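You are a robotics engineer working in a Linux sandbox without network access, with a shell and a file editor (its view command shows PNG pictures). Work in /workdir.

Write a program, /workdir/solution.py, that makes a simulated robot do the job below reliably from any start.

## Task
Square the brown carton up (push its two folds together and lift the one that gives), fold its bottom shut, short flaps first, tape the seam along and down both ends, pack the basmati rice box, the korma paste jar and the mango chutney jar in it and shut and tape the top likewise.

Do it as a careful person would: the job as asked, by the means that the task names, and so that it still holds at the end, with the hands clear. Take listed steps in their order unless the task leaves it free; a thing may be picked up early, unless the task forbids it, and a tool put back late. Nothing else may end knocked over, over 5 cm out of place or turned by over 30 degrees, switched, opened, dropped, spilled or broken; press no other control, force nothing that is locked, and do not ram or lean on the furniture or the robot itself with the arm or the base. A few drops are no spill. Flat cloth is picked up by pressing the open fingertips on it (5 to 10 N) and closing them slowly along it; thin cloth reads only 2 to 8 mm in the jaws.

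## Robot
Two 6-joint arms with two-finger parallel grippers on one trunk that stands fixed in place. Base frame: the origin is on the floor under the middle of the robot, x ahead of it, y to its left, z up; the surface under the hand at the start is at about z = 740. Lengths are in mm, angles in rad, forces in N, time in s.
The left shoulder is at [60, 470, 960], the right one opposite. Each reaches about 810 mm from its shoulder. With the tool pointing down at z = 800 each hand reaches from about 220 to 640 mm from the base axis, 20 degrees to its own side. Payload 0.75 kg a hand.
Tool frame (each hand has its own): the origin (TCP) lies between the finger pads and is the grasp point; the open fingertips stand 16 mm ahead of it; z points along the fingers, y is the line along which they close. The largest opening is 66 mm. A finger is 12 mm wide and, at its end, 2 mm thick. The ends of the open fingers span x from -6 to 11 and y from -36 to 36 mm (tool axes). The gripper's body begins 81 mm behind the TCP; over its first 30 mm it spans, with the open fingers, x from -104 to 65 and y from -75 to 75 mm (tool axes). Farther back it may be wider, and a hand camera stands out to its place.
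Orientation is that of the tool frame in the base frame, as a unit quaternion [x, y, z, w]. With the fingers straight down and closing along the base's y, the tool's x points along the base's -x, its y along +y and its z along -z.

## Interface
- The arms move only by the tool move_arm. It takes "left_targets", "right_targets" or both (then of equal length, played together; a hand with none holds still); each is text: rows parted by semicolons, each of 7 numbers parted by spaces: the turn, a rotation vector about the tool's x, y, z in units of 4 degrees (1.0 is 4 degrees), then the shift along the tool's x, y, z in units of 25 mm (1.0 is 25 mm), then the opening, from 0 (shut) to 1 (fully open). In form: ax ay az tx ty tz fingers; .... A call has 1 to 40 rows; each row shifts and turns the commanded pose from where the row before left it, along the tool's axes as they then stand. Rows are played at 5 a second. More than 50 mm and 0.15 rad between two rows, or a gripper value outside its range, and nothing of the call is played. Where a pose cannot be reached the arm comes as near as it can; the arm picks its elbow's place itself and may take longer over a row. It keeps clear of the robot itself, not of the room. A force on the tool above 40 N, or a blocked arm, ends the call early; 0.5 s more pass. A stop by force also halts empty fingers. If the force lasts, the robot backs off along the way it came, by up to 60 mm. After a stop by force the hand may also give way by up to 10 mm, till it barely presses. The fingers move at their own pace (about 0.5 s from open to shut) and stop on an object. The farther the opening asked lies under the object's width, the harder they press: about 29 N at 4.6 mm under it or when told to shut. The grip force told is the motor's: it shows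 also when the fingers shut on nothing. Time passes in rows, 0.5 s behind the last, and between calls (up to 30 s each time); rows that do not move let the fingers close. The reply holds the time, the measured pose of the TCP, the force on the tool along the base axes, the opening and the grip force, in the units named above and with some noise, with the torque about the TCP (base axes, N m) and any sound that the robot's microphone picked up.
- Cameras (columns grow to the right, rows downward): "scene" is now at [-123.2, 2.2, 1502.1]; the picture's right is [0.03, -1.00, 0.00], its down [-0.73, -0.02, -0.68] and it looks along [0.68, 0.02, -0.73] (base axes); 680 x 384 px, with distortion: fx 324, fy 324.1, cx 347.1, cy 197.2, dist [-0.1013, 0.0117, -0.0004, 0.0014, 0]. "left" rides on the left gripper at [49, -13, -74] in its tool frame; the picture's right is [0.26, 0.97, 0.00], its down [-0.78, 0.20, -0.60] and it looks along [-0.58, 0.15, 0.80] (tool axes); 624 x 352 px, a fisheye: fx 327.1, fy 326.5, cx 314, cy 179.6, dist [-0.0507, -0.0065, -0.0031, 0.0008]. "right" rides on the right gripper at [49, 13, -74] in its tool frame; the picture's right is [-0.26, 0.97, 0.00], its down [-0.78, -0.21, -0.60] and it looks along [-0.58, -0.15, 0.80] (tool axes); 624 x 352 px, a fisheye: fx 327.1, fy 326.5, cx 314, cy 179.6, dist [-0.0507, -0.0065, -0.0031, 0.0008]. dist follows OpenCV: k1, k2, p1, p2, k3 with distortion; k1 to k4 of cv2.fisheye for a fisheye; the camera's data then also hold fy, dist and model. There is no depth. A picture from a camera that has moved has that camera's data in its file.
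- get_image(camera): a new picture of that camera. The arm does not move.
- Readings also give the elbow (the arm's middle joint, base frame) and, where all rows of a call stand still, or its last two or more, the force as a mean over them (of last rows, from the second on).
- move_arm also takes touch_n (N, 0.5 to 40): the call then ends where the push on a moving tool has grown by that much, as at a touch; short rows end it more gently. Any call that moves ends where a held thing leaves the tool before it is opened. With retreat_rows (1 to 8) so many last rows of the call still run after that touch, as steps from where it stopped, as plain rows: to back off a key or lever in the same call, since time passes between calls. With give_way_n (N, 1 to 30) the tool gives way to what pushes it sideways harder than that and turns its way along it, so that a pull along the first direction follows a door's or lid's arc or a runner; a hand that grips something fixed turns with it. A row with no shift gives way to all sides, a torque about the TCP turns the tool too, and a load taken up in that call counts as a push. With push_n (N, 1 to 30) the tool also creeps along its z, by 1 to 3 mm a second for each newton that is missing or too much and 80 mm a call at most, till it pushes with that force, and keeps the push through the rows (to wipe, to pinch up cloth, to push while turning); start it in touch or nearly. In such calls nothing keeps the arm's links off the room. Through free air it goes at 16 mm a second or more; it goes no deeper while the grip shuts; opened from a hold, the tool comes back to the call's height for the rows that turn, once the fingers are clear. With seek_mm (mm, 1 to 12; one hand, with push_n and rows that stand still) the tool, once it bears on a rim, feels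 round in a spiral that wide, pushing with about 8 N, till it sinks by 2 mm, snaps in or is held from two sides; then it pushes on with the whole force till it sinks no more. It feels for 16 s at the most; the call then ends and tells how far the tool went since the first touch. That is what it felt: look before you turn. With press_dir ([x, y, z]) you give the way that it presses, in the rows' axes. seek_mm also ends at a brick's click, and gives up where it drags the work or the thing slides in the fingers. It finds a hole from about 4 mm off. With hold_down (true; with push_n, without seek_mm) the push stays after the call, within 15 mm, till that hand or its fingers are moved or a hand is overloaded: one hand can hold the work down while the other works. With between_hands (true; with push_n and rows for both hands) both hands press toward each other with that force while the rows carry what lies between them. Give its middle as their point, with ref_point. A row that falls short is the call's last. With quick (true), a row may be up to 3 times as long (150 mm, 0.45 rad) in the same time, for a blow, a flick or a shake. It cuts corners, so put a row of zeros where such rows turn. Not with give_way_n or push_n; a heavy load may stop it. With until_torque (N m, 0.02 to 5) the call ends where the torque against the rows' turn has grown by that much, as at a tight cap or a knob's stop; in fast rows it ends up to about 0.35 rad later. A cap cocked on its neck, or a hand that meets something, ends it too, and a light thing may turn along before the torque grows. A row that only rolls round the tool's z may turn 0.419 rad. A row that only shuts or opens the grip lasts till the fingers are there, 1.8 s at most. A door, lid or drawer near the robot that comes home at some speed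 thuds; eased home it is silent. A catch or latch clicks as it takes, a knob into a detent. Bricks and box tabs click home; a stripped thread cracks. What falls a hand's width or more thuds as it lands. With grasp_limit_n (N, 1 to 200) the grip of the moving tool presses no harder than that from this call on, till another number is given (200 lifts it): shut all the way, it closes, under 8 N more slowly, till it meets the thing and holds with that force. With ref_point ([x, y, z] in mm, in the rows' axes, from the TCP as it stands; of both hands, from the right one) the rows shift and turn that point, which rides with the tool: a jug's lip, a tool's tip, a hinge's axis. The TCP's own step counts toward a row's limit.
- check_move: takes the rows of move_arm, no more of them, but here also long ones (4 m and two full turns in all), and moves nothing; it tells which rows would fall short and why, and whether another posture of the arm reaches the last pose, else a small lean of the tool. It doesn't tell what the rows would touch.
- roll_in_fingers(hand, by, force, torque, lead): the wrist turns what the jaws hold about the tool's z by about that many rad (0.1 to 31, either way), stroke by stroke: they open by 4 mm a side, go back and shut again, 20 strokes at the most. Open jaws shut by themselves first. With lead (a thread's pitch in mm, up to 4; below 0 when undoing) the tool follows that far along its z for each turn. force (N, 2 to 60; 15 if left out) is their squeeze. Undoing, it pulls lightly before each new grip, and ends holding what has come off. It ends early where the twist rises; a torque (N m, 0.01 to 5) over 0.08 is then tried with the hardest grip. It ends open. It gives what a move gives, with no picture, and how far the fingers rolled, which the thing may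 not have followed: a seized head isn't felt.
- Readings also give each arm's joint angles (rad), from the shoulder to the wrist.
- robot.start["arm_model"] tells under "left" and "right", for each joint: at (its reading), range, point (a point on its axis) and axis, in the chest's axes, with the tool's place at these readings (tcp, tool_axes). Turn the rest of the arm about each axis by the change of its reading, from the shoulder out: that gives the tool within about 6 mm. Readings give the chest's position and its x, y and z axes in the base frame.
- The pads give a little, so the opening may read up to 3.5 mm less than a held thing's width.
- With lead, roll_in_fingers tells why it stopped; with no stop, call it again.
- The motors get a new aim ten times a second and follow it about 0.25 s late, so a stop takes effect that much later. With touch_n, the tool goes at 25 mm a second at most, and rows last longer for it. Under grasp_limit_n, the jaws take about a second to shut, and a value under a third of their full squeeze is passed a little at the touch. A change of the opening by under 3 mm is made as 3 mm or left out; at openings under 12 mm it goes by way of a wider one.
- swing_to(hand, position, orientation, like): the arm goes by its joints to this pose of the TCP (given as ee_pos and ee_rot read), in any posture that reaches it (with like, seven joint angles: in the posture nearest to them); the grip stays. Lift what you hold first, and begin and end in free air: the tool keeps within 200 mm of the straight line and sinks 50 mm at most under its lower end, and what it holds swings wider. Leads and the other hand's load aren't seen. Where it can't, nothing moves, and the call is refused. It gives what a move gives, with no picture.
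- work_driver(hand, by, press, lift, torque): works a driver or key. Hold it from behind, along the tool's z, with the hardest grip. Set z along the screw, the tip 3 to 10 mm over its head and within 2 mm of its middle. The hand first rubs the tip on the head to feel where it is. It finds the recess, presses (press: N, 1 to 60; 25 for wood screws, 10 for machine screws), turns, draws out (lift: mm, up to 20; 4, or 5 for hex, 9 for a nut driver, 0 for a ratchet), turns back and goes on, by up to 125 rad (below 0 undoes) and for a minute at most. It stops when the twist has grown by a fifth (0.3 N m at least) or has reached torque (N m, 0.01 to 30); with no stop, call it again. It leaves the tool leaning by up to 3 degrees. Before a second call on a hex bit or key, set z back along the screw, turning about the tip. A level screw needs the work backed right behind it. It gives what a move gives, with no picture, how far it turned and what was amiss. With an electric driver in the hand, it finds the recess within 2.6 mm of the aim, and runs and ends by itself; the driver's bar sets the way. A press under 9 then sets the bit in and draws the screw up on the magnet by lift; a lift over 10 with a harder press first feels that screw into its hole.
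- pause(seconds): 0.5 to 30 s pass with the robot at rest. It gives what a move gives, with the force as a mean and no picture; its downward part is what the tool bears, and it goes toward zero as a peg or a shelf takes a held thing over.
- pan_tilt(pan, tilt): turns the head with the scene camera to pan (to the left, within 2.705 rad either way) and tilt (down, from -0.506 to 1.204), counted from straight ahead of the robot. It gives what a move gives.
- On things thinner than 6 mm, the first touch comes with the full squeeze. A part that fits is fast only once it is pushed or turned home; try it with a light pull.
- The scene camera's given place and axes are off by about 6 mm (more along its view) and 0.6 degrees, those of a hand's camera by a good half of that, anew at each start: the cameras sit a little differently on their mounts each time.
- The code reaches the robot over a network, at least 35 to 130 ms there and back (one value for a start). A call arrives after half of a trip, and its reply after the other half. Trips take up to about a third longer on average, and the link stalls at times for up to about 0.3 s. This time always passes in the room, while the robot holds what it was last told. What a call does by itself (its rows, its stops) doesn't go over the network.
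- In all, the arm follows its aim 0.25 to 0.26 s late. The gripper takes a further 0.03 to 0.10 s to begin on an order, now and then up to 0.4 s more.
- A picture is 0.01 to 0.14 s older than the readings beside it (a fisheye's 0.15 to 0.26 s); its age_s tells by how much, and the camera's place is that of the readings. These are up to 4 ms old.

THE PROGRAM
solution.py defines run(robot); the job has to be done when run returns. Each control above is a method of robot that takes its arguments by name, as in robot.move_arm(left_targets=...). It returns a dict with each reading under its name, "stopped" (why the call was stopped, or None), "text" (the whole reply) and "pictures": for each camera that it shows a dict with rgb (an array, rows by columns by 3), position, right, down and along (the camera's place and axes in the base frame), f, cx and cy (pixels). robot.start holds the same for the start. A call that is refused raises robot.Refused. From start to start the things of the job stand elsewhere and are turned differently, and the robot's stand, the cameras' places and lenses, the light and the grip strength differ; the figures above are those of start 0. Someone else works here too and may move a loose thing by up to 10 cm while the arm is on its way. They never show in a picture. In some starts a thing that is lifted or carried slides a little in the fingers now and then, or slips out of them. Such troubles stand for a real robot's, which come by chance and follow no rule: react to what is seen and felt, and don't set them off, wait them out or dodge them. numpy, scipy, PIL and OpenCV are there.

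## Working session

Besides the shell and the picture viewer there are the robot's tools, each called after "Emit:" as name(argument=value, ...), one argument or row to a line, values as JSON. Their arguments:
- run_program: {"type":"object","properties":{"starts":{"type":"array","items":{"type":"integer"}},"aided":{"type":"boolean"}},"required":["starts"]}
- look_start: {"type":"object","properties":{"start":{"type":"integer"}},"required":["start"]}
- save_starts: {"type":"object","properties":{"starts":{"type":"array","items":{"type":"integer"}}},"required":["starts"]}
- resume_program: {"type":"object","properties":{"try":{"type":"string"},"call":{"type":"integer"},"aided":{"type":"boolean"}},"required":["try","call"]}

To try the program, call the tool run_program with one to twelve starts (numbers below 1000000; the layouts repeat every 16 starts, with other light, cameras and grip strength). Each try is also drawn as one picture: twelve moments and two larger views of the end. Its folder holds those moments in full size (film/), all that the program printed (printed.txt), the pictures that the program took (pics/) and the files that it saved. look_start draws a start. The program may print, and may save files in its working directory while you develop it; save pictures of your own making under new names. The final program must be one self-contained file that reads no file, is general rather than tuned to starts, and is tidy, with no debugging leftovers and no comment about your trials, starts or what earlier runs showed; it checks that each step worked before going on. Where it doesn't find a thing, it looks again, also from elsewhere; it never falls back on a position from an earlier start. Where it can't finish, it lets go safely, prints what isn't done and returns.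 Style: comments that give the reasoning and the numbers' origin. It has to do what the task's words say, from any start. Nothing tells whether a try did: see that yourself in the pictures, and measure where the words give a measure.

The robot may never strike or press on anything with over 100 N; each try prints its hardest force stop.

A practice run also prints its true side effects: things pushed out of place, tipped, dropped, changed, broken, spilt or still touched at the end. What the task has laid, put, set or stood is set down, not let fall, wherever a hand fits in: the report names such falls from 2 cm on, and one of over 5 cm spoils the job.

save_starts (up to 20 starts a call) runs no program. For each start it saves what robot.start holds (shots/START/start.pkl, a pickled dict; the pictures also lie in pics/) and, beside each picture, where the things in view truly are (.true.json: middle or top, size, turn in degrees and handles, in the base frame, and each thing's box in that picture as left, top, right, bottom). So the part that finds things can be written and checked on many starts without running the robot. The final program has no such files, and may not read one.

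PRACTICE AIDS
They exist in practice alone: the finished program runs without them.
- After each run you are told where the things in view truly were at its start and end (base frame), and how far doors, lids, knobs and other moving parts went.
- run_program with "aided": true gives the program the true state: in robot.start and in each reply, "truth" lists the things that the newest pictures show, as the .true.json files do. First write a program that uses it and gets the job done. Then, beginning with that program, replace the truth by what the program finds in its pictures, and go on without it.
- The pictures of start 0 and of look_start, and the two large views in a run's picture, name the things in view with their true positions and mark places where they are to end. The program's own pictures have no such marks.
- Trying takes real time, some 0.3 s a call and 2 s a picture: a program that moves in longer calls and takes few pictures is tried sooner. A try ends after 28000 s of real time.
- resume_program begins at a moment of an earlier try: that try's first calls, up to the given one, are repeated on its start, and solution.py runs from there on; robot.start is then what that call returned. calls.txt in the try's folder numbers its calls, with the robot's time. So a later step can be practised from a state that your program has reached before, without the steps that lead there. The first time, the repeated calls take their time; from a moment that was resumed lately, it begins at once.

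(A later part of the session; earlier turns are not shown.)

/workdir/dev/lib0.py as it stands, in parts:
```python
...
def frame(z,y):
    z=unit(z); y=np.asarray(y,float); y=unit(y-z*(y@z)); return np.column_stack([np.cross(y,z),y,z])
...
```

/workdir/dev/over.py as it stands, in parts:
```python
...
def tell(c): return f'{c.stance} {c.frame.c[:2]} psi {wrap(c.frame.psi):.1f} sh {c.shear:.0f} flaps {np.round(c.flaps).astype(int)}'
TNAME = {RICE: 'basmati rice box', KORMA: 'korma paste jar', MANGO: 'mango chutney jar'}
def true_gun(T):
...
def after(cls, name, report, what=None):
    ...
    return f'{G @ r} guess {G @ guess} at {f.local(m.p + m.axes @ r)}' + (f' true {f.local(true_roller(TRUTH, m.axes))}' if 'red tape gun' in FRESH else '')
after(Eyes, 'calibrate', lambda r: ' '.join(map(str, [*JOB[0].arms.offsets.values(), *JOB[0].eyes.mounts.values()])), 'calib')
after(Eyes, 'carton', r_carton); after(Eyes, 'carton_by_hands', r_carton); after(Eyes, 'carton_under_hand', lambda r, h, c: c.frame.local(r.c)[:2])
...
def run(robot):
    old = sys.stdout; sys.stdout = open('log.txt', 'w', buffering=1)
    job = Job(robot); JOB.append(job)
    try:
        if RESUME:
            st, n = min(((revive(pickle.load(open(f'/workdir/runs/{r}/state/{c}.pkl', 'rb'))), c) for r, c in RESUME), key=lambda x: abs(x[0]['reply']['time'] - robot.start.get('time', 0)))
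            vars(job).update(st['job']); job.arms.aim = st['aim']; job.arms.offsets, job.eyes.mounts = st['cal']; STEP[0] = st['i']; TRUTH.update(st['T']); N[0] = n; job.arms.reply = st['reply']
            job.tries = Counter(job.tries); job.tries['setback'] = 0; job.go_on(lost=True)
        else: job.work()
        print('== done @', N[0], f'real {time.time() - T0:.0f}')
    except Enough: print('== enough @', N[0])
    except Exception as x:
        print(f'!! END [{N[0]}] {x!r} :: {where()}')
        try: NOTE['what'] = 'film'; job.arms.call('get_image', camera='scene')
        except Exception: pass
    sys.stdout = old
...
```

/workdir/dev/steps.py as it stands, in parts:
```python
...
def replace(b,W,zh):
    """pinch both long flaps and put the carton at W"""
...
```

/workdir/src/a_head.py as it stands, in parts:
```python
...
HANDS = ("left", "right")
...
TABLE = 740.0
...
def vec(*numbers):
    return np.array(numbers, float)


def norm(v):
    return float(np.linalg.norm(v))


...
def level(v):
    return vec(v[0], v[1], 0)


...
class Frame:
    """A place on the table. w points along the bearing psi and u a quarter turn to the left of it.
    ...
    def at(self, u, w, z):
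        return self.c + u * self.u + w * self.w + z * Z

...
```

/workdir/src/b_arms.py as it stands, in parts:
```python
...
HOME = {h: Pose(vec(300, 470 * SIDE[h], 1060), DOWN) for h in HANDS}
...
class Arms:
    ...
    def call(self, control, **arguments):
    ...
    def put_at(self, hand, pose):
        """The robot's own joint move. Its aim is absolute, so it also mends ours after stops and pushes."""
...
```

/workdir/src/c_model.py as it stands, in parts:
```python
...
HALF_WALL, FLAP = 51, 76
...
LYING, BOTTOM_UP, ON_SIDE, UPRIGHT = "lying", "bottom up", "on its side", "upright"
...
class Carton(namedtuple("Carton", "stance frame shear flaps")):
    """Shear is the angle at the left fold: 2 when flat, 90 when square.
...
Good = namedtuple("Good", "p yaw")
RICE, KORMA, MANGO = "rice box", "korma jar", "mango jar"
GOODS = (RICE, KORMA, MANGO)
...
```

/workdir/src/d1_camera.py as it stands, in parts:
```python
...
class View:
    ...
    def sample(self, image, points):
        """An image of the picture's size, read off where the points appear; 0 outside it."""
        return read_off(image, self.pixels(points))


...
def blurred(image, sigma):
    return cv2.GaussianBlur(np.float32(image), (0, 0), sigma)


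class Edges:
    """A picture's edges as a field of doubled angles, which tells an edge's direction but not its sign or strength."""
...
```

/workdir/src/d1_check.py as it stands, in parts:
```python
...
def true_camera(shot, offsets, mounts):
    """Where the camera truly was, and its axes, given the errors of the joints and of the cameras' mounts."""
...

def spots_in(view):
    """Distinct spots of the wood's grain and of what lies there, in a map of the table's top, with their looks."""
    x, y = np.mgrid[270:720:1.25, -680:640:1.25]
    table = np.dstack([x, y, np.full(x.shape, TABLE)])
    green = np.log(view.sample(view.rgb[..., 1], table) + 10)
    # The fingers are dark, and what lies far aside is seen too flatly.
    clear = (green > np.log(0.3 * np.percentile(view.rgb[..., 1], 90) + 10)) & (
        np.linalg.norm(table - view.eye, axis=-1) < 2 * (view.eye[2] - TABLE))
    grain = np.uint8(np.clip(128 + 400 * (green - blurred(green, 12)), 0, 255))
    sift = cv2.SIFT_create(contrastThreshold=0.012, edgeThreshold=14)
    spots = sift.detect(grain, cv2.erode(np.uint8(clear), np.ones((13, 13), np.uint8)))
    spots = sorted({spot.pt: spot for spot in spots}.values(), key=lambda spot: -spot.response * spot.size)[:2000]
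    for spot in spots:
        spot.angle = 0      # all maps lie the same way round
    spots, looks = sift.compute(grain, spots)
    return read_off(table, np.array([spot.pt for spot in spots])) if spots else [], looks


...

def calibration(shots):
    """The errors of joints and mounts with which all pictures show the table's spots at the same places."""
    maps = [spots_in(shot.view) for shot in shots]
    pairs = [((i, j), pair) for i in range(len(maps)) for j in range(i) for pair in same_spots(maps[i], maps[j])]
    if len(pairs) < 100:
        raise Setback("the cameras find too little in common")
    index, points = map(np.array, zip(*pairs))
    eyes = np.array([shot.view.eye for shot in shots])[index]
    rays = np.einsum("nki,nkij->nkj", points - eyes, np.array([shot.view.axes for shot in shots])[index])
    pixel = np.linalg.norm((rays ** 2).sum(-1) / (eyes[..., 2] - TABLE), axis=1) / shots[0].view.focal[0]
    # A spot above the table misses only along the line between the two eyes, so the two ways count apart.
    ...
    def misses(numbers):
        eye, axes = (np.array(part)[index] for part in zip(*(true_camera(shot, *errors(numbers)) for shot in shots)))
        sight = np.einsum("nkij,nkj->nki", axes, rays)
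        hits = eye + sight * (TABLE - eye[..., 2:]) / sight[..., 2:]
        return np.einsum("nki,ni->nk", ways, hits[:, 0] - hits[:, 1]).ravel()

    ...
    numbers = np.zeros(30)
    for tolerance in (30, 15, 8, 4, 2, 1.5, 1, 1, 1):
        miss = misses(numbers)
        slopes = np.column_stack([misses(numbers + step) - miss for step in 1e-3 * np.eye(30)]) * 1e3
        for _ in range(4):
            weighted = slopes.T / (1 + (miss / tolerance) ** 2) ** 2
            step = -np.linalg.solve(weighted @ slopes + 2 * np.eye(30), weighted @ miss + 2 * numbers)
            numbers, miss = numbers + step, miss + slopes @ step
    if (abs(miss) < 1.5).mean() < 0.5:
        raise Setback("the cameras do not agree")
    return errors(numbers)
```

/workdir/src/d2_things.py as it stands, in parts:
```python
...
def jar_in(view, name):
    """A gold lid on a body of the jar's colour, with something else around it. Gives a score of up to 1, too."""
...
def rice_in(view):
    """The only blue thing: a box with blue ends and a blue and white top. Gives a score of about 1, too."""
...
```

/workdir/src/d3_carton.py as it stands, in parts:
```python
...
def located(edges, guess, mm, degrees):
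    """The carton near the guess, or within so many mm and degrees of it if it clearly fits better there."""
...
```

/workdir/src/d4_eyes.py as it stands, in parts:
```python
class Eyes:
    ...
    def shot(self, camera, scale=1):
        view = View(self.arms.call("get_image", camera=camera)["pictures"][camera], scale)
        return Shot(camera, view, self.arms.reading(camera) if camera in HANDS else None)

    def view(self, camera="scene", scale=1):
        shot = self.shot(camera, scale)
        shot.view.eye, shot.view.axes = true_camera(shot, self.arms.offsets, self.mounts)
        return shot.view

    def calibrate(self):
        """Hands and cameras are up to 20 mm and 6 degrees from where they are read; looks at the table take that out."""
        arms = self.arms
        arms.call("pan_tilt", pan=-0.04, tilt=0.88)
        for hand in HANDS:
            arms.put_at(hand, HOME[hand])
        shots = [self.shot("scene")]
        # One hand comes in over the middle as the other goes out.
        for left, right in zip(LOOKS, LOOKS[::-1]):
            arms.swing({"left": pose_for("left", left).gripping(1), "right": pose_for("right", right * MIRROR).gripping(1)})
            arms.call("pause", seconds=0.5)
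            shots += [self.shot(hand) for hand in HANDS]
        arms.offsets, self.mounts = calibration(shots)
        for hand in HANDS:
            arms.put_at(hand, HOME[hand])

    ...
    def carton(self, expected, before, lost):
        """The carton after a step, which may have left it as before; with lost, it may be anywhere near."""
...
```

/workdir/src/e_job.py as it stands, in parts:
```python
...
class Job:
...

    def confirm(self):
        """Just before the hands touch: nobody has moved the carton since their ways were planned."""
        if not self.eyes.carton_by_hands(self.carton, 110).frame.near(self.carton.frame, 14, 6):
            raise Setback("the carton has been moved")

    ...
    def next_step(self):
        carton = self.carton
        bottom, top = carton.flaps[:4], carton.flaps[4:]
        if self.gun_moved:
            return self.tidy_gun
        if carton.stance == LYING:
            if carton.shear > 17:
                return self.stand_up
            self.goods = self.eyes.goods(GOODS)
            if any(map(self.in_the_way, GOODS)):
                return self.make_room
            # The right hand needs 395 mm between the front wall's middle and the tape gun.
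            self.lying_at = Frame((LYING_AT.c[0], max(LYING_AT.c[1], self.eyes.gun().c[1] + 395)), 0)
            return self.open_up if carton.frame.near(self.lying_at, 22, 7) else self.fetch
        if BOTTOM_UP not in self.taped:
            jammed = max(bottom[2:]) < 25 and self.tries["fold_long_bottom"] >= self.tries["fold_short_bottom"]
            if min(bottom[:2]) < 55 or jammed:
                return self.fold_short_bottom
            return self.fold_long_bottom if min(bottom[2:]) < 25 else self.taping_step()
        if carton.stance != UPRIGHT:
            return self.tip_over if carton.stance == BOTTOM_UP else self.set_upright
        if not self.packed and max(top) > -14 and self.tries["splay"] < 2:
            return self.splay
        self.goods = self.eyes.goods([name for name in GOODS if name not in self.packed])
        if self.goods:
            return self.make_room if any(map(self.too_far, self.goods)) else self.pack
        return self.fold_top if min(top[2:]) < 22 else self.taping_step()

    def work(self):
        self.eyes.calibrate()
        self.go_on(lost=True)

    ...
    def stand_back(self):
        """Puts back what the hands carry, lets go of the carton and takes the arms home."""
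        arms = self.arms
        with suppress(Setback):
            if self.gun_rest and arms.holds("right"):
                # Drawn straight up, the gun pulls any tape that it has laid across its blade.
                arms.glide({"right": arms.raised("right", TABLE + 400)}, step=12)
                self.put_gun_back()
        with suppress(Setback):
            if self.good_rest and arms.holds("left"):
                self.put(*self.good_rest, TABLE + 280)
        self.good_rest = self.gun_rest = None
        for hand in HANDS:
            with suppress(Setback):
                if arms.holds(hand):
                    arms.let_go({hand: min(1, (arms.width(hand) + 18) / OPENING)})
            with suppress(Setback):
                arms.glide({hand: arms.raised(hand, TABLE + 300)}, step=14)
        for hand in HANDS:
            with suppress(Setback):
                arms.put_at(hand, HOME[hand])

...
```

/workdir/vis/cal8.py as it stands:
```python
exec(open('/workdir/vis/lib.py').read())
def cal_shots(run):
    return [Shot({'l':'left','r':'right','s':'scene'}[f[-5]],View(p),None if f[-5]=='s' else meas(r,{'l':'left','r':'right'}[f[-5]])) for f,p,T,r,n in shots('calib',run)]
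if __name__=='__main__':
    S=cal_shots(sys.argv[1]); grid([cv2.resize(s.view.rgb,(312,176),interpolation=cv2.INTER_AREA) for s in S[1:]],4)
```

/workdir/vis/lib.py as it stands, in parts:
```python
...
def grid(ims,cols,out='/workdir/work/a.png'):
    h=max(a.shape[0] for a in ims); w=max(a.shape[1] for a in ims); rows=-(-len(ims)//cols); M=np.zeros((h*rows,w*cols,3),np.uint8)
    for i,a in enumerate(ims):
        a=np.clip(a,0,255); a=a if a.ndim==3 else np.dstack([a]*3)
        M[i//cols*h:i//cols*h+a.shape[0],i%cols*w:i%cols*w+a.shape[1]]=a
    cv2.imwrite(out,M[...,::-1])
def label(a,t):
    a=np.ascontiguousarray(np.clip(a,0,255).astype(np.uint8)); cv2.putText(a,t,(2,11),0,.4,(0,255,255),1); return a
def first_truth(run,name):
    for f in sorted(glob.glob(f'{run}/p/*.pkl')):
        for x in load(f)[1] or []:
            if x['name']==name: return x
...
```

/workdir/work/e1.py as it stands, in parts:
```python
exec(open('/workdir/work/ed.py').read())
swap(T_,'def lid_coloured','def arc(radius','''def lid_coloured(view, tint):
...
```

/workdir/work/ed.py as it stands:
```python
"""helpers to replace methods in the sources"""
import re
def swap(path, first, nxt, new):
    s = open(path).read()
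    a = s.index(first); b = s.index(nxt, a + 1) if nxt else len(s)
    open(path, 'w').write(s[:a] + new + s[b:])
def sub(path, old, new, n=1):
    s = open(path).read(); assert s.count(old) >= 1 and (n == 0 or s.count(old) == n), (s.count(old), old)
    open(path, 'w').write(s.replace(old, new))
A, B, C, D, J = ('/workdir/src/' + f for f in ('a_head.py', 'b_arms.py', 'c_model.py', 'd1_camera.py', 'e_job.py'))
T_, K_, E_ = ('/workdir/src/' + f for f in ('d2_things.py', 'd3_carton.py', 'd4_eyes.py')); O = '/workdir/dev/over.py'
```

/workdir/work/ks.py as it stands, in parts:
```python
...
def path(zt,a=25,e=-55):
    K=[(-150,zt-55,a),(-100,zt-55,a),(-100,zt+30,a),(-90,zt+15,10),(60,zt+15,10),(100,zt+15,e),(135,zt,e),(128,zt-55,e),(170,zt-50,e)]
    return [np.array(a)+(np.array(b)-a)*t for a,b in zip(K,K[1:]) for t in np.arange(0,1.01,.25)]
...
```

View /workdir/work/a.png

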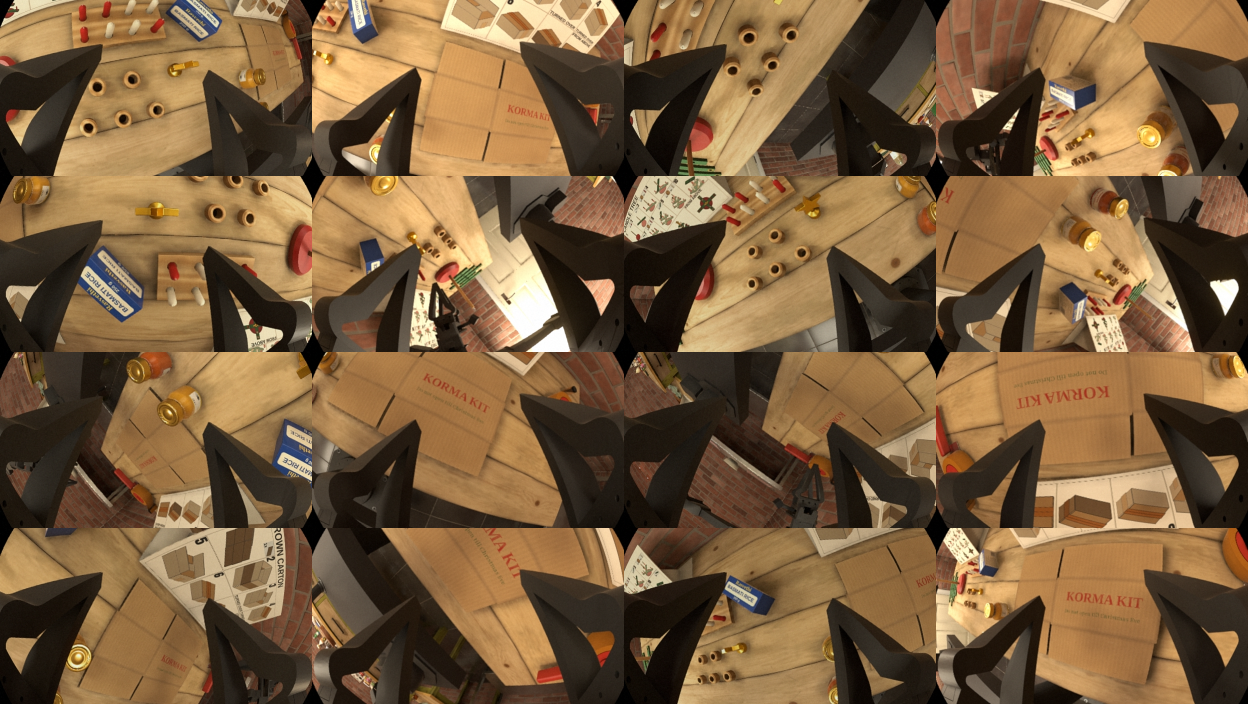

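```bash
cd /workdir && python3 - <<'E'
exec(open('/workdir/work/ed.py').read())
K='/workdir/src/d1_check.py'
swap(K,'def spots_in','    green = ','''def surface_with(frame):
    """A grid over the table's top and the flat carton on it, whose top rises from 7 to 12.5 mm."""
    x, y = np.mgrid[270:720:1.25, -680:640:1.25]
    flat = np.dstack([x, y, 0 * x])
    u, w = (flat - frame.c) @ frame.u, (flat - frame.c) @ frame.w
    height = np.interp(u, (-40, 112), (12.5, 7)) * (abs(u + 75) < 187) * (abs(w) < HALF_WALL + FLAP)
    return flat + (TABLE + blurred(height, 6))[..., None] * Z


def spots_in(view, table):
    """Distinct spots of the wood's grain and the carton's print, in a map of that surface, with their looks."""
''')
sub(K,"def calibration(shots):","def calibration(shots, table):")
sub(K,"spots_in(shot.view)","spots_in(shot.view, table)")
sub(K,"hits = eye + sight * (TABLE - eye[..., 2:])","hits = eye + sight * (points[:, :1, 2:] - eye[..., 2:])")
E
cat > vis/cal9.py <<'E'
exec(open('/workdir/vis/cal8.py').read().split("if __name__")[0])
src=open('/workdir/src/d1_check.py').read().replace("    if (abs(miss) < 1.5)","    DBG.update(locals())\n    if (abs(miss) < 1.5)")
for a in sys.argv[2:]: o,n=a.split('=>'); assert o in src,o; src=src.replace(o,n)
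exec(src); DBG={}
TN={RICE: 'basmati rice box', KORMA: 'korma paste jar', MANGO: 'mango chutney jar'}
for run in sorted(glob.glob('/workdir/runs/'+sys.argv[1])):
    name=os.path.basename(run); S=cal_shots(name); t=time.time()
    c=located(Edges(S[0].view),Carton(LYING, Frame((420, -150), 0), 2, (0,) * 8),170,44)[1]
    try: off,mo=calibration(S,surface_with(c.frame))
    except Setback as x: print(name,x); continue
    D=DBG; ok=(abs(D['miss']).reshape(-1,2)<1.5).all(1); cams=np.array([s.camera[0] for s in S])[D['index']]
    print(name[-2:],f"{time.time()-t:.0f}s good {(abs(D['miss'])<1.5).mean():.2f} med {np.median(abs(D['miss'])):.2f}",dict(Counter(''.join(sorted(c)) for c in cams[ok])),'\n   ',*off.values(),*mo.values())
    out=[]
    for s in S: s.view.eye,s.view.axes=true_camera(s,off,mo)
    for n in GOODS:
        T=first_truth(run,TN[n]); g=Good(level(vec(*T['centre'])),T['yaw'])
        sc,f=rice_in(S[0].view) if n==RICE else jar_in(S[0].view,n); out.append(f'{n[0]} {(f.p-g.p)[:2]}')
    c=located(Edges(S[0].view),c,0,0)[1]; T=first_truth(run,'brown carton back wall')
    print('    ',*out,'carton',(c.frame.at(-150,0,0)-T['centre'])[:2])
    if os.environ.get('PIC'):
        ims=[]
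        for n in (KORMA,MANGO):
            T=first_truth(run,TN[n]); gx,gy=np.mgrid[-35:35:.5,-35:35:.5]; P=np.dstack([gx+T['centre'][0],gy+T['centre'][1],gx*0+806])
            row=[]
            for s in S:
                a=s.view.sample(s.view.rgb,P)
                if (a.max(-1)>70).mean()>.85 and (s.camera=='scene' or norm(P[0,0]-s.view.eye)<1.7*(s.view.eye[2]-806)):
                    a=label(a,name[-2:]+s.camera[0]); cv2.circle(a,(70,70),44,(0,255,0),1); row.append(a)
            globals().setdefault('ALL',[]).extend((row+[np.zeros((140,140,3))]*8)[:8])
if os.environ.get('PIC'): grid(ALL,8)
E
PIC=1 python3 vis/cal9.py '129*'
```

```text
45 19s good 0.97 med 0.21 {'ls': 324, 'rs': 299, 'lr': 1156, 'll': 706, 'rr': 679} 
    [ 0.4 -0.2  0.4 -1.5 -1.2  1. ] [-0.2  0.  -0.2  0.1  0.1  1.5] [ 1.2  0.   3.3 -0.4  0.   0.1] [-0.7  2.4  6.2 -0.1 -0.1  0. ] [ 3.3  1.5 -3.9  0.1  0.2  0.5]
     r [ 6.8 -0.8] k [8. 0.] m [ 4. -3.] carton [ 2.1 -5.3]
47 22s good 0.94 med 0.27 {'ls': 158, 'rs': 233, 'll': 387, 'lr': 473, 'rr': 533} 
    [-1.5  0.2 -0.3  4.2 -1.8  1.9] [ 0.7  0.3 -0.6 -2.2 -1.3  0.4] [ 2.7 -0.2  4.3  0.1 -0.2 -0. ] [-0.   0.6  3.9 -0.2  0.2  0.2] [ 3.4 -2.4 -0.2  0.1 -0.2  0.5]
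     r [11.5  0.2] k [9. 0.] m [12.  0.] carton [ 7.8 -4.3]
53 20s good 0.97 med 0.23 {'ls': 290, 'rs': 234, 'lr': 849, 'll': 583, 'rr': 712} 
    [ 1.5 -0.4  0.7 -1.5  0.8  0.1] [ 2.4  0.1 -0.2 -4.  -2.8 -1.5] [ 2.2 -1.1  7.4  0.2  0.  -0.1] [ 0.2 -2.8  1.7  0.3  0.1 -0.1] [ 3.4 -1.9  7.5  0.1 -0.1 -1.1]
     r [-1. 13.] k [7. 5.] m [3. 8.] carton [6.8 8.3]
54 17s good 0.95 med 0.27 {'ls': 219, 'rs': 214, 'lr': 955, 'll': 521, 'rr': 664} 
    [ 1.3  0.  -0.4 -3.1 -0.3 -1.2] [ 1.3  0.5 -0.8 -3.5 -1.1  0.8] [ 0.5  2.5 -5.8 -0.3 -0.  -0.1] [ 1.  -1.5  1.7  0.1  0.   0.1] [ 5.   0.4  0.9 -0.1  0.5  0.3]
     r [8.8 2.8] k [1. 0.] m [ 4. -1.] carton [ 8.9 -3.4]
```

View /workdir/work/a.png

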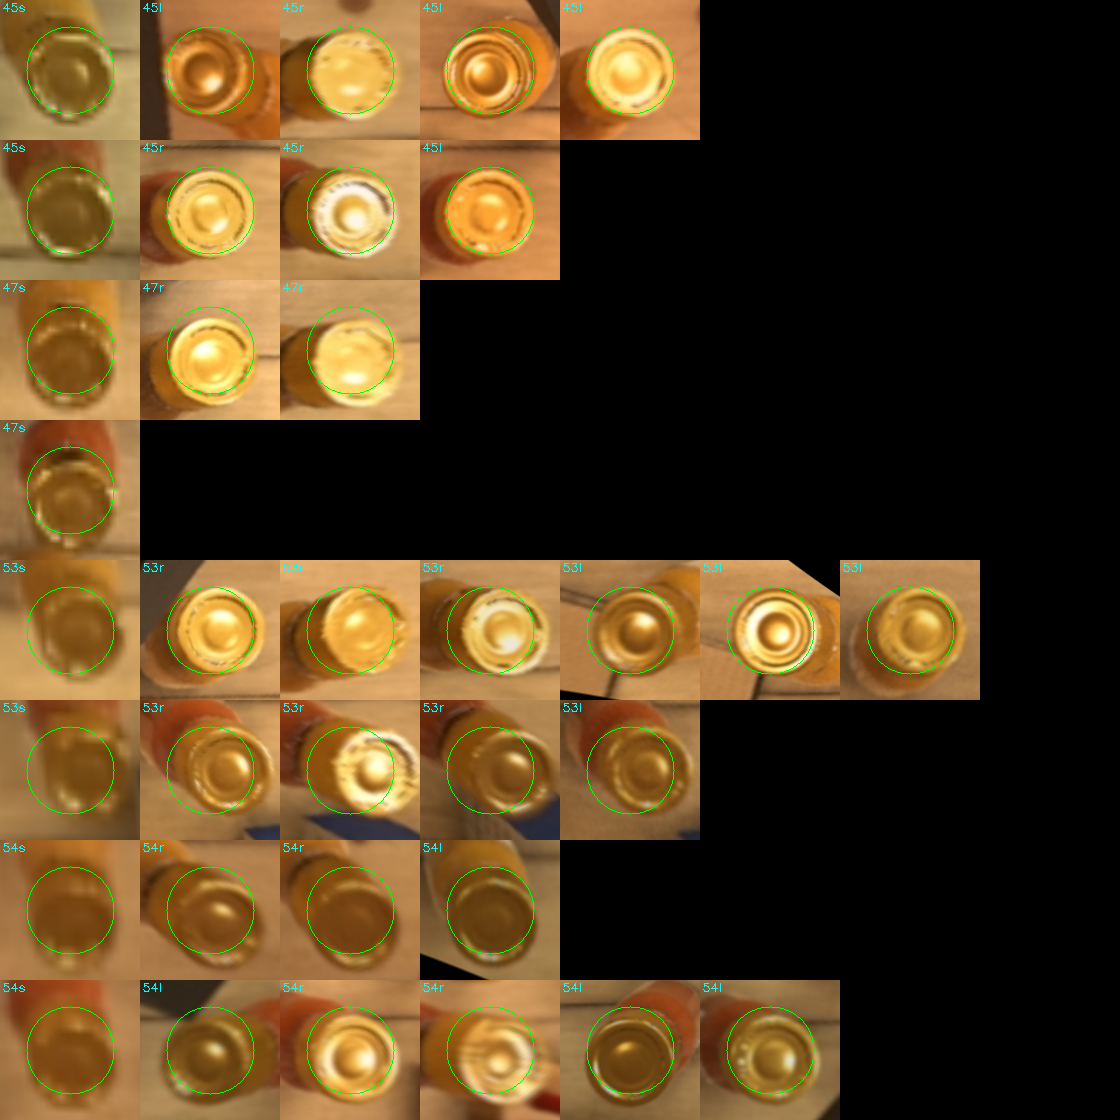

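```bash
cd /workdir && python3 - <<'E'
exec(open('/workdir/work/ed.py').read())
sub(E_,"    def calibrate(self):","    def calibrate(self, carton):")
sub(E_,'''        arms = self.arms
        arms.call("pan_tilt", pan=-0.04, tilt=0.88)
        for hand in HANDS:
            arms.put_at(hand, HOME[hand])
        shots = [self.shot("scene")]
''','''        arms, shots = self.arms, [self.shot("scene")]
''')
sub(E_,"calibration(shots)","calibration(shots, surface_with(carton.frame))")
sub(J,'''        self.eyes.calibrate()
''','''        self.arms.call("pan_tilt", pan=-0.04, tilt=0.88)
        for hand in HANDS:
            self.arms.put_at(hand, HOME[hand])
''')
sub(J,'''        if self.gun_moved:
            return self.tidy_gun
''','''        if not self.arms.offsets["left"].any() and self.tries["calibrate"] < 2:
            return self.calibrate
        if self.gun_moved:
            return self.tidy_gun
''')
sub(J,'''    def confirm(self):''','''    def calibrate(self):
        self.eyes.calibrate(self.carton)

    def confirm(self):''')
sub(O,"after(Eyes, 'calibrate', lambda r:","after(Eyes, 'calibrate', lambda r, c:")
E
./bld patience=3; sed -n 335,640p src/e_job.py
```

```text
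                    for h, tip in tips.items()}

        hover = on_top(frame, 25)
        arms.come(hover, TABLE + 160)
        arms.settle({h: pose.p for h, pose in hover.items()})
        self.confirm()
        self.expect(frame=place)
        arms.set_down({h: pose.p[2] for h, pose in on_top(frame, 0).items()})
        sunk = {h: Z * (arms.aim[h].p[2] - pose.p[2]) for h, pose in on_top(frame, 0).items()}
        # The arms trail their aim by some 12 mm under this drag.
        beyond = Frame(place.c + (place.c - frame.c) * 12 / max(12, norm(place.c - frame.c)), place.psi)
        stages = [Frame(frame.c + (beyond.c - frame.c) * t, frame.psi + (beyond.psi - frame.psi) * t)
                  for t in np.linspace(0, 1, 5)] + [place]
        arms.glide({h: [on_top(stage, 0)[h].shifted(sunk[h]) for stage in stages] for h in spots},
                   step=5, spin=2, rest=1, push_n=3)
        arms.leave(list(spots), TABLE + 160)

    def fetch(self):
        """Brings the flat carton to where both hands work well; with one hand while the left cannot reach it."""
        frame = self.carton.frame
        if norm(level(frame.at(70, 0, 0) - SHOULDER["left"])) < 640:
            self.drag(frame, self.lying_at, {"left": 75, "right": -135})
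        else:
            self.drag(frame, Frame(self.lying_at.c, frame.psi), {"right": -75})

    def span(self):
        left, right = (pose.p + TIP * pose.axes[:, 2] for pose in map(self.arms.measured, HANDS))
        return norm(left - right)

    def close_in(self, frame, hold):
        """The left tip stays on the table, and the right one slides the carton up to it.

        A fingertip pushed along the table can dig in, so its aim never leads by more than 10 N, and rises if it sticks.
        """
        arms = self.arms
        offsets = self.land_at_folds(frame, HANDS, **hold)
        offsets["right"] += 4 * Z
        for _ in range(8):
            before = self.span()
            aim = arms.aim["right"]
            ahead = 22 + frame.u @ (arms.measured("right").p - aim.p)
            height = self.at_folds(frame, **hold)("right").p[2] + offsets["right"][2]
            arms.shift({"right": ahead * frame.u + (height - aim.p[2]) * Z}, step=7, rest=1)
            if before - self.span() < 4:
                if self.span() < 380 + hold["jaws"] / 2:
                    break
                offsets["right"] += 2 * Z
        for hand in HANDS:
            offsets[hand] += frame.u * (frame.u @ (arms.measured(hand).p - self.at_folds(frame, **hold)(hand).p))
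        return offsets

    def open_up(self):
        """Flat, the walls are a toggle only 3 mm off its dead point, which gives only to a push right at the creases.

        Each further try opens the right jaws differently, which moves their corner up or down the crease.
        """
        jaws, push = ((13, 19), (17.5, 23), (8.5, 23), (13, 26))[(self.tries["open_up"] - 1) % 4]
        frame, hold = self.carton.frame, dict(jaws=jaws)
        offsets = self.close_in(frame, hold)

        def stage(shear, push=0, **more):
            return self.at_folds(frame, shear, push, **hold, **more)

        self.through(offsets, stage(0, 14), step=7, rest=1)
        flat = self.span()
        self.through(offsets, stage(8, push), stage(12, push), step=6, rest=3)
        self.through(offsets, stage(20, 0.85 * push), stage(36, 14), step=6, rest=2)
        self.look_past_hands(frame=Frame(frame.at(offsets["left"] @ frame.u, 0, 0), frame.psi), shear=22)
        # Opened by 30 degrees, the folds are 12 mm nearer to each other.
        if self.carton.shear > 14 and 8 < flat - self.span() < 45:
            self.through(offsets, stage(48, 9), stage(62, 7), stage(76, 6), stage(90, 5), step=8, spin=3, rest=2)
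            self.through(offsets, stage(75, 3), stage(58, 1), stage(42), step=12, spin=4)
            self.through(offsets, stage(40, gap=45, up=15), step=12, rest=1)
        else:
            self.through(offsets, stage(15, 8), stage(0, 5), stage(0, gap=10, up=15), step=7)
        self.carton = self.carton._replace(shear=2)
        self.expect(shear=28)
        self.arms.leave(HANDS, TABLE + 200)

    def stand_up(self):
        """Takes the carton by the raised bottom flap and stands it on its top flaps.

        Jaws that shut at a slant would press it flat again, so they tilt it about its far edge as they shut.
        """
        arms, frame, shear = self.arms, self.carton.frame, self.carton.shear
        length, height = 2 * HALF_WALL + FLAP + 50, 6 + 150 * sin(shear)

        def flap(tilt, up=0):
            return frame.at(-150 * cos(shear), HALF_WALL + FLAP - length * cos(tilt) + 0.5 * height * sin(tilt),
                            TABLE + length * sin(tilt) + height * cos(tilt) + up)

        before = pinching(frame, flap(0, 32) - 32 * frame.w, 50).gripping(1)
        arms.swing({"right": before.shifted(110 * Z)})
        arms.glide({"right": before}, step=20)
        self.confirm()
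        self.expect(stance=BOTTOM_UP, frame=STANDING_AT, shear=shear + 6)
        arms.glide({"right": pinching(frame, flap(0, 7), 44)}, step=10, spin=3, rest=1)
        for tilt, pitch, opening in ((3, 42, 0.5), (10, 35, 0.3), (17, 28, 0.15), (22, 24, 0)):
            for _ in range(4):
                # The robot takes a flap that lies across the jaws for held, and for lost when it turns with them.
                with suppress(Slip):
                    arms.glide({"right": pinching(frame, flap(tilt, 14), pitch).gripping(opening)},
                               step=8, spin=3, rest=0 if opening else 3)
                    break
        if arms.width("right") < 1.5:
            raise Setback("the bottom flap is not in the jaws")
        stand = STANDING_AT.at(-75 * cos(shear), 75 * sin(shear), HINGE[BOTTOM_UP] + 62)
        arms.glide({"right": [pinching(frame, flap(22, 75), 45), pinching(frame, flap(22, 105) + 15 * frame.w, 65),
                              pinching(STANDING_AT, stand + 50 * Z, 90)]}, step=15, spin=4, rest=1)
        arms.set_down({"right": stand[2] + 12})
        arms.let_go({"right": 0.45})
        arms.leave(["right"], TABLE + 300)

    def pinch_short_flaps(self, twist):
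        """Takes both upper short flaps; gives the hands' poses for any place and shear of the carton."""
        arms, carton = self.arms, self.carton
        height = HINGE[carton.stance] - SHORT_DROP + 68
        # The inner fingers go down the middle of the wedge between a short flap and its long neighbour.
        slope = np.tan(np.radians(min(carton.shear, 45)))
        aside = np.clip(46 / slope - HALF_SHORT, 0, 38)
        opening = np.clip((HALF_SHORT + aside) * slope, 32, 52) / OPENING

        def plain(frame, shear, s):
            jaws = heading(frame.psi + shear)
            return Pose(frame.at(s * HALF_LONG, 0, height) + aside * s * np.cross(jaws, Z), tool_axes(-Z, jaws))

        spin = both(lambda h, s: plain(carton.frame, carton.shear, s).axes.T
                    @ either_way(h, plain(carton.frame, carton.shear, s), twist).axes)

        def poses(frame, shear, up=0):
            def pose(h, s):
                p, axes, _ = plain(frame, shear, s)
                return within_reach(h, Pose(p + up * Z, axes @ spin[h]), axes[:, 1])
            return both(pose)

        hover = poses(carton.frame, carton.shear, 45)
        arms.come({h: pose.gripping(opening) for h, pose in hover.items()}, height + 45)
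        self.confirm()
        arms.glide(poses(carton.frame, carton.shear), step=10, rest=1)
        arms.grip({h: 0 for h in HANDS})
        if min(map(arms.width, HANDS)) < 1.5:
            raise Setback("a short flap is not in the jaws")
        return poses

    def steer(self, poses):
        """Brings the pinched carton square to its place. The pads give in twist, so the eyes have the last word."""
        aim, across = WORK, WORK.psi + 90
        for _ in range(4):
            self.arms.glide(poses(aim, across - aim.psi), step=8, spin=3, rest=1)
            frame = self.look_past_hands(frame=WORK, shear=90)
            if frame.near(WORK, 7, 2) and abs(self.carton.shear - 90.5) < 2.5:
                break
            aim = Frame(aim.c + WORK.c - frame.c, aim.psi + WORK.psi - frame.psi)
            across += WORK.psi + 90.5 - frame.psi - self.carton.shear

    def square(self):
        """Card springs back, so the corners are bent as far past square as they go."""
        poses = self.pinch_short_flaps(60)
        self.expect(frame=WORK, shear=85)
        halfway = Frame((STANDING_AT.c + WORK.c) / 2, WORK.psi / 2)
        ways = [poses(STANDING_AT, 90), poses(STANDING_AT, 146), poses(halfway, 146 - halfway.psi)]
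        self.arms.glide({h: [way[h] for way in ways[:2]] for h in HANDS}, step=12, spin=4, rest=2)
        self.arms.glide(ways[2], step=12, spin=4)
        self.steer(poses)

    # --- flaps ---------------------------------------------------------------------------------

    # A fingertip's way round a short flap: the flap's angle, the radius, the hand's lean, the push in N.
    FOLD_IN = ((20, 64, 20, 2), (40, 62, 20, 3), (55, 60, 20, 3))
    FOLD_DOWN = ((75, 59, 20, 1), (95, 58, 20))
    CREASE = ((120, 55, 14), (145, 50, 6), (165, 46, 0, -1), (190, 46, 0, -2))
    BACK_OUT = ((150, 46, 4), (115, 50, 12), (65, 52, 15))

    def fold_short_bottom(self):
        """Let go, the squared carton springs back by some 10 degrees, and then its short flaps jam on the long ones.

        So the left hand presses it on the table, while the outer one of the right fingers pushes
        the right flap far enough in to keep it square.
        """
        begun = max(self.carton.flaps[:2]) > 20
        if begun:
            self.slide_home(25, 8)
        else:
            self.square()
        arms, frame, high = self.arms, self.carton.frame, HINGE[BOTTOM_UP] + 120
        self.expect(shear=90, flaps=(86, 86, 0, 0, 0, 0, 0, 0))
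        aside = frame.local(arms.aim["right"].p)[1]

        def way(hand, *stages, **more):
            return [on_short_flap(hand, frame, BOTTOM_UP, *stage, **more) for stage in stages]

        def by_outer_finger(*stages):
            poses = []
            for jaws, *stage in stages:
                pose, = way("right", stage, gap=3, aside=np.interp(stage[0], (40, 95), (aside, 0)) * frame.w)
                inward = pose.axes[:, 1] * np.sign(pose.axes[:, 1] @ frame.u)
                poses.append(pose.shifted(jaws / 2 * inward).gripping(jaws / OPENING))
            return poses

        if begun:
            arms.come({h: way(h, (0, 64, 20), gap=48)[0] for h in HANDS}, high)
            arms.glide({h: way(h, *self.FOLD_IN, *self.FOLD_DOWN) for h in HANDS}, step=7, spin=4)
        else:
            arms.shift({"left": Z * (arms.measured("left").p[2] - 6 - arms.aim["left"].p[2])
                        + overreach("left", arms.aim["left"].p, -3 * frame.u),
                        "right": overreach("right", arms.aim["right"].p, 3 * frame.u)}, step=6, rest=1)
            arms.glide({"right": by_outer_finger((14, 8, 54, 2, 3, -90), (30, 20, 56, 8, 3, -100),
                                                 (45, 40, 57, 15, 3, -115), (45, 53, 56, 20, 3))}, step=7, spin=4, rest=1)
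            arms.let_go({"left": 0.6})
            arms.glide({"left": arms.raised("left", high)}, step=14)
            # Once it is let go, the right flap's spring pushes the light carton some 25 mm toward the left hand.
            arms.come({"left": way("left", (0, 64, 20), gap=48)[0]}, high)
            arms.glide({"left": way("left", *self.FOLD_IN)}, step=7, rest=1)
            arms.glide({"left": way("left", *self.FOLD_DOWN, (100, 57, 20)),
                        "right": by_outer_finger((45, 77, 57, 20, 1), (30, 95, 57, 20), (0, 100, 57, 20))},
                       step=7, spin=4, rest=2)
        arms.glide({h: way(h, *self.CREASE) for h in HANDS}, step=7, spin=4)
        # Let go at once, the flaps would spring up to 83 degrees and jam the long ones; held, the crease sets 7 more.
        arms.call("pause", seconds=30)
        arms.glide({h: way(h, *self.BACK_OUT) for h in HANDS}, step=8, spin=4)
        arms.leave(HANDS, high)

    def fold_long_bottom(self):
        """Both at once, so that the light carton stays; a flap that is folded already is pressed down first to hold it."""
        self.slide_home(25, 8)
        arms, frame = self.arms, self.carton.frame
        begun = [hand for hand, angle in zip(("right", "left"), self.carton.flaps[2:4]) if angle >= 25]
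        arms.come(both(lambda h, s: on_long_flap(h, frame, BOTTOM_UP, 0, gap=30)), HINGE[BOTTOM_UP] + 115)
        self.confirm()
        self.expect(flaps=(90, 90, 48, 48, 0, 0, 0, 0))
        for hands, last in ((begun, 112), ([hand for hand in HANDS if hand not in begun], 100)):
            if hands:
                arms.glide({h: [on_long_flap(h, frame, BOTTOM_UP, a) for a in (0, 20, 40, 60, 75, 90, last)] for h in hands},
                           step=7, rest=5)
        arms.glide(both(lambda h, s: on_long_flap(h, frame, BOTTOM_UP, 50, up=30)), step=10)
        arms.leave(HANDS, HINGE[BOTTOM_UP] + 105)

    def splay(self):
        """Bends the top flaps outward, short ones first, so that the gripper can reach down between them."""
        self.slide_home()
        arms = self.arms
        for pair, half, drop, most, lean, camera, flaps in (
                ("u", HALF_LONG, SHORT_DROP, 78, 14, -135, (-35, -35, *self.carton.flaps[6:])),
                ("w", HALF_SHORT, 0, 90, 18, 135, (-35, -35, -40, -40))):
            frame = self.look() if pair == "w" else self.carton.frame

            def way(*stages):
                return both(lambda h, s: [on_flap(h, frame, s * getattr(frame, pair), half, HINGE[UPRIGHT] - drop,
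                                                  -angle, 54, lean, camera, gap=-gap) for angle, gap in stages])

            arms.come({h: poses[0] for h, poses in way((0, 16)).items()}, HINGE[UPRIGHT] + 120)
            self.expect(flaps=(90, 90, 90, 90, *flaps))
            arms.glide(way(*[(angle, 5) for angle in np.linspace(15, most, 5)]), step=7, rest=3)
            arms.glide(way((most - 25, 12), (40, 12), (15, 12)), step=10)
            arms.leave(HANDS, HINGE[UPRIGHT] + 120)

    def fold_top(self):
        arms, frame = self.arms, self.carton.frame
        high = HINGE[UPRIGHT] + 120

        def short(hand, *stages, **more):
            aside = 22 * frame.w if hand == "left" else 0
            return [on_short_flap(hand, frame, UPRIGHT, *stage, aside=aside, **more) for stage in stages]

        arms.come({h: short(h, (-60, 83, 20), gap=0)[0] for h in HANDS}, high)
        self.confirm()
        self.expect(flaps=(90, 90, 90, 90, 90, 90, 50, 50))
        arms.glide({h: short(h, (-25, 64, 20), (-5, 64, 20), *self.FOLD_IN, *self.FOLD_DOWN) for h in HANDS}, step=7, spin=4)
        arms.glide({"left": short("left", *[(112, 52, 12)] * 4), "right": short("right", *self.CREASE)},
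                   step=7, spin=4, rest=3)
        arms.glide({"right": short("right", *self.BACK_OUT)}, step=8, spin=4)
        for hand in ("right", "left"):
            arms.leave([hand], high)
            arms.come({hand: on_long_flap(hand, frame, UPRIGHT, -62, 86, gap=0)}, high)
            arms.glide({hand: [on_long_flap(hand, frame, UPRIGHT, a) for a in (-22, -5, 20, 45, 70, 90, 102)]},
                       step=7, rest=3)
        arms.glide(both(lambda h, s: on_long_flap(h, frame, UPRIGHT, 50, up=30)), step=10)
        arms.leave(HANDS, high)

    # --- tape ----------------------------------------------------------------------------------

    def take_gun(self, gun):
        arms = self.arms

        def grip_on(gun):
            return Pose(gun.at(HANDLE_U, -50, TABLE + 28), turn(Z, gun.psi + 180) @ DOWN @ turn(Y, GUN_LEAN), 0.9)

        arms.swing({"right": grip_on(gun).shifted(200 * Z)})
        arms.glide({"right": grip_on(gun).shifted(60 * Z)}, step=20, rest=1)
        home = self.gun_home = self.gun_home or gun
        back = grip_on(home).p - grip_on(gun).p, turn(Z, home.psi - gun.psi)
        gun = self.eyes.gun_under_hand(gun)
        grip = grip_on(gun)
        self.gun_moved = True
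        # One fingertip ends only 13 mm from the roll, so the hand comes down farther back.
        arms.glide({"right": grip.shifted(45 * Z - 16 * gun.w)}, step=8, rest=1)
        arms.settle({"right": grip.p - 16 * gun.w})
        low = arms.aim["right"].shifted(-45 * Z)
        arms.glide({"right": [low, low.shifted(16 * gun.w)]}, step=10, rest=1)
        arms.grip({"right": 0})
        if not 17 < arms.width("right") < 27:
            raise Setback("the tape gun's handle is not in the jaws")
        self.gun_rest = Pose(arms.measured("right").p + back[0], back[1] @ grip.axes)
        self.roller = ROLLER
        arms.shift({"right": 200 * Z}, step=12)
```

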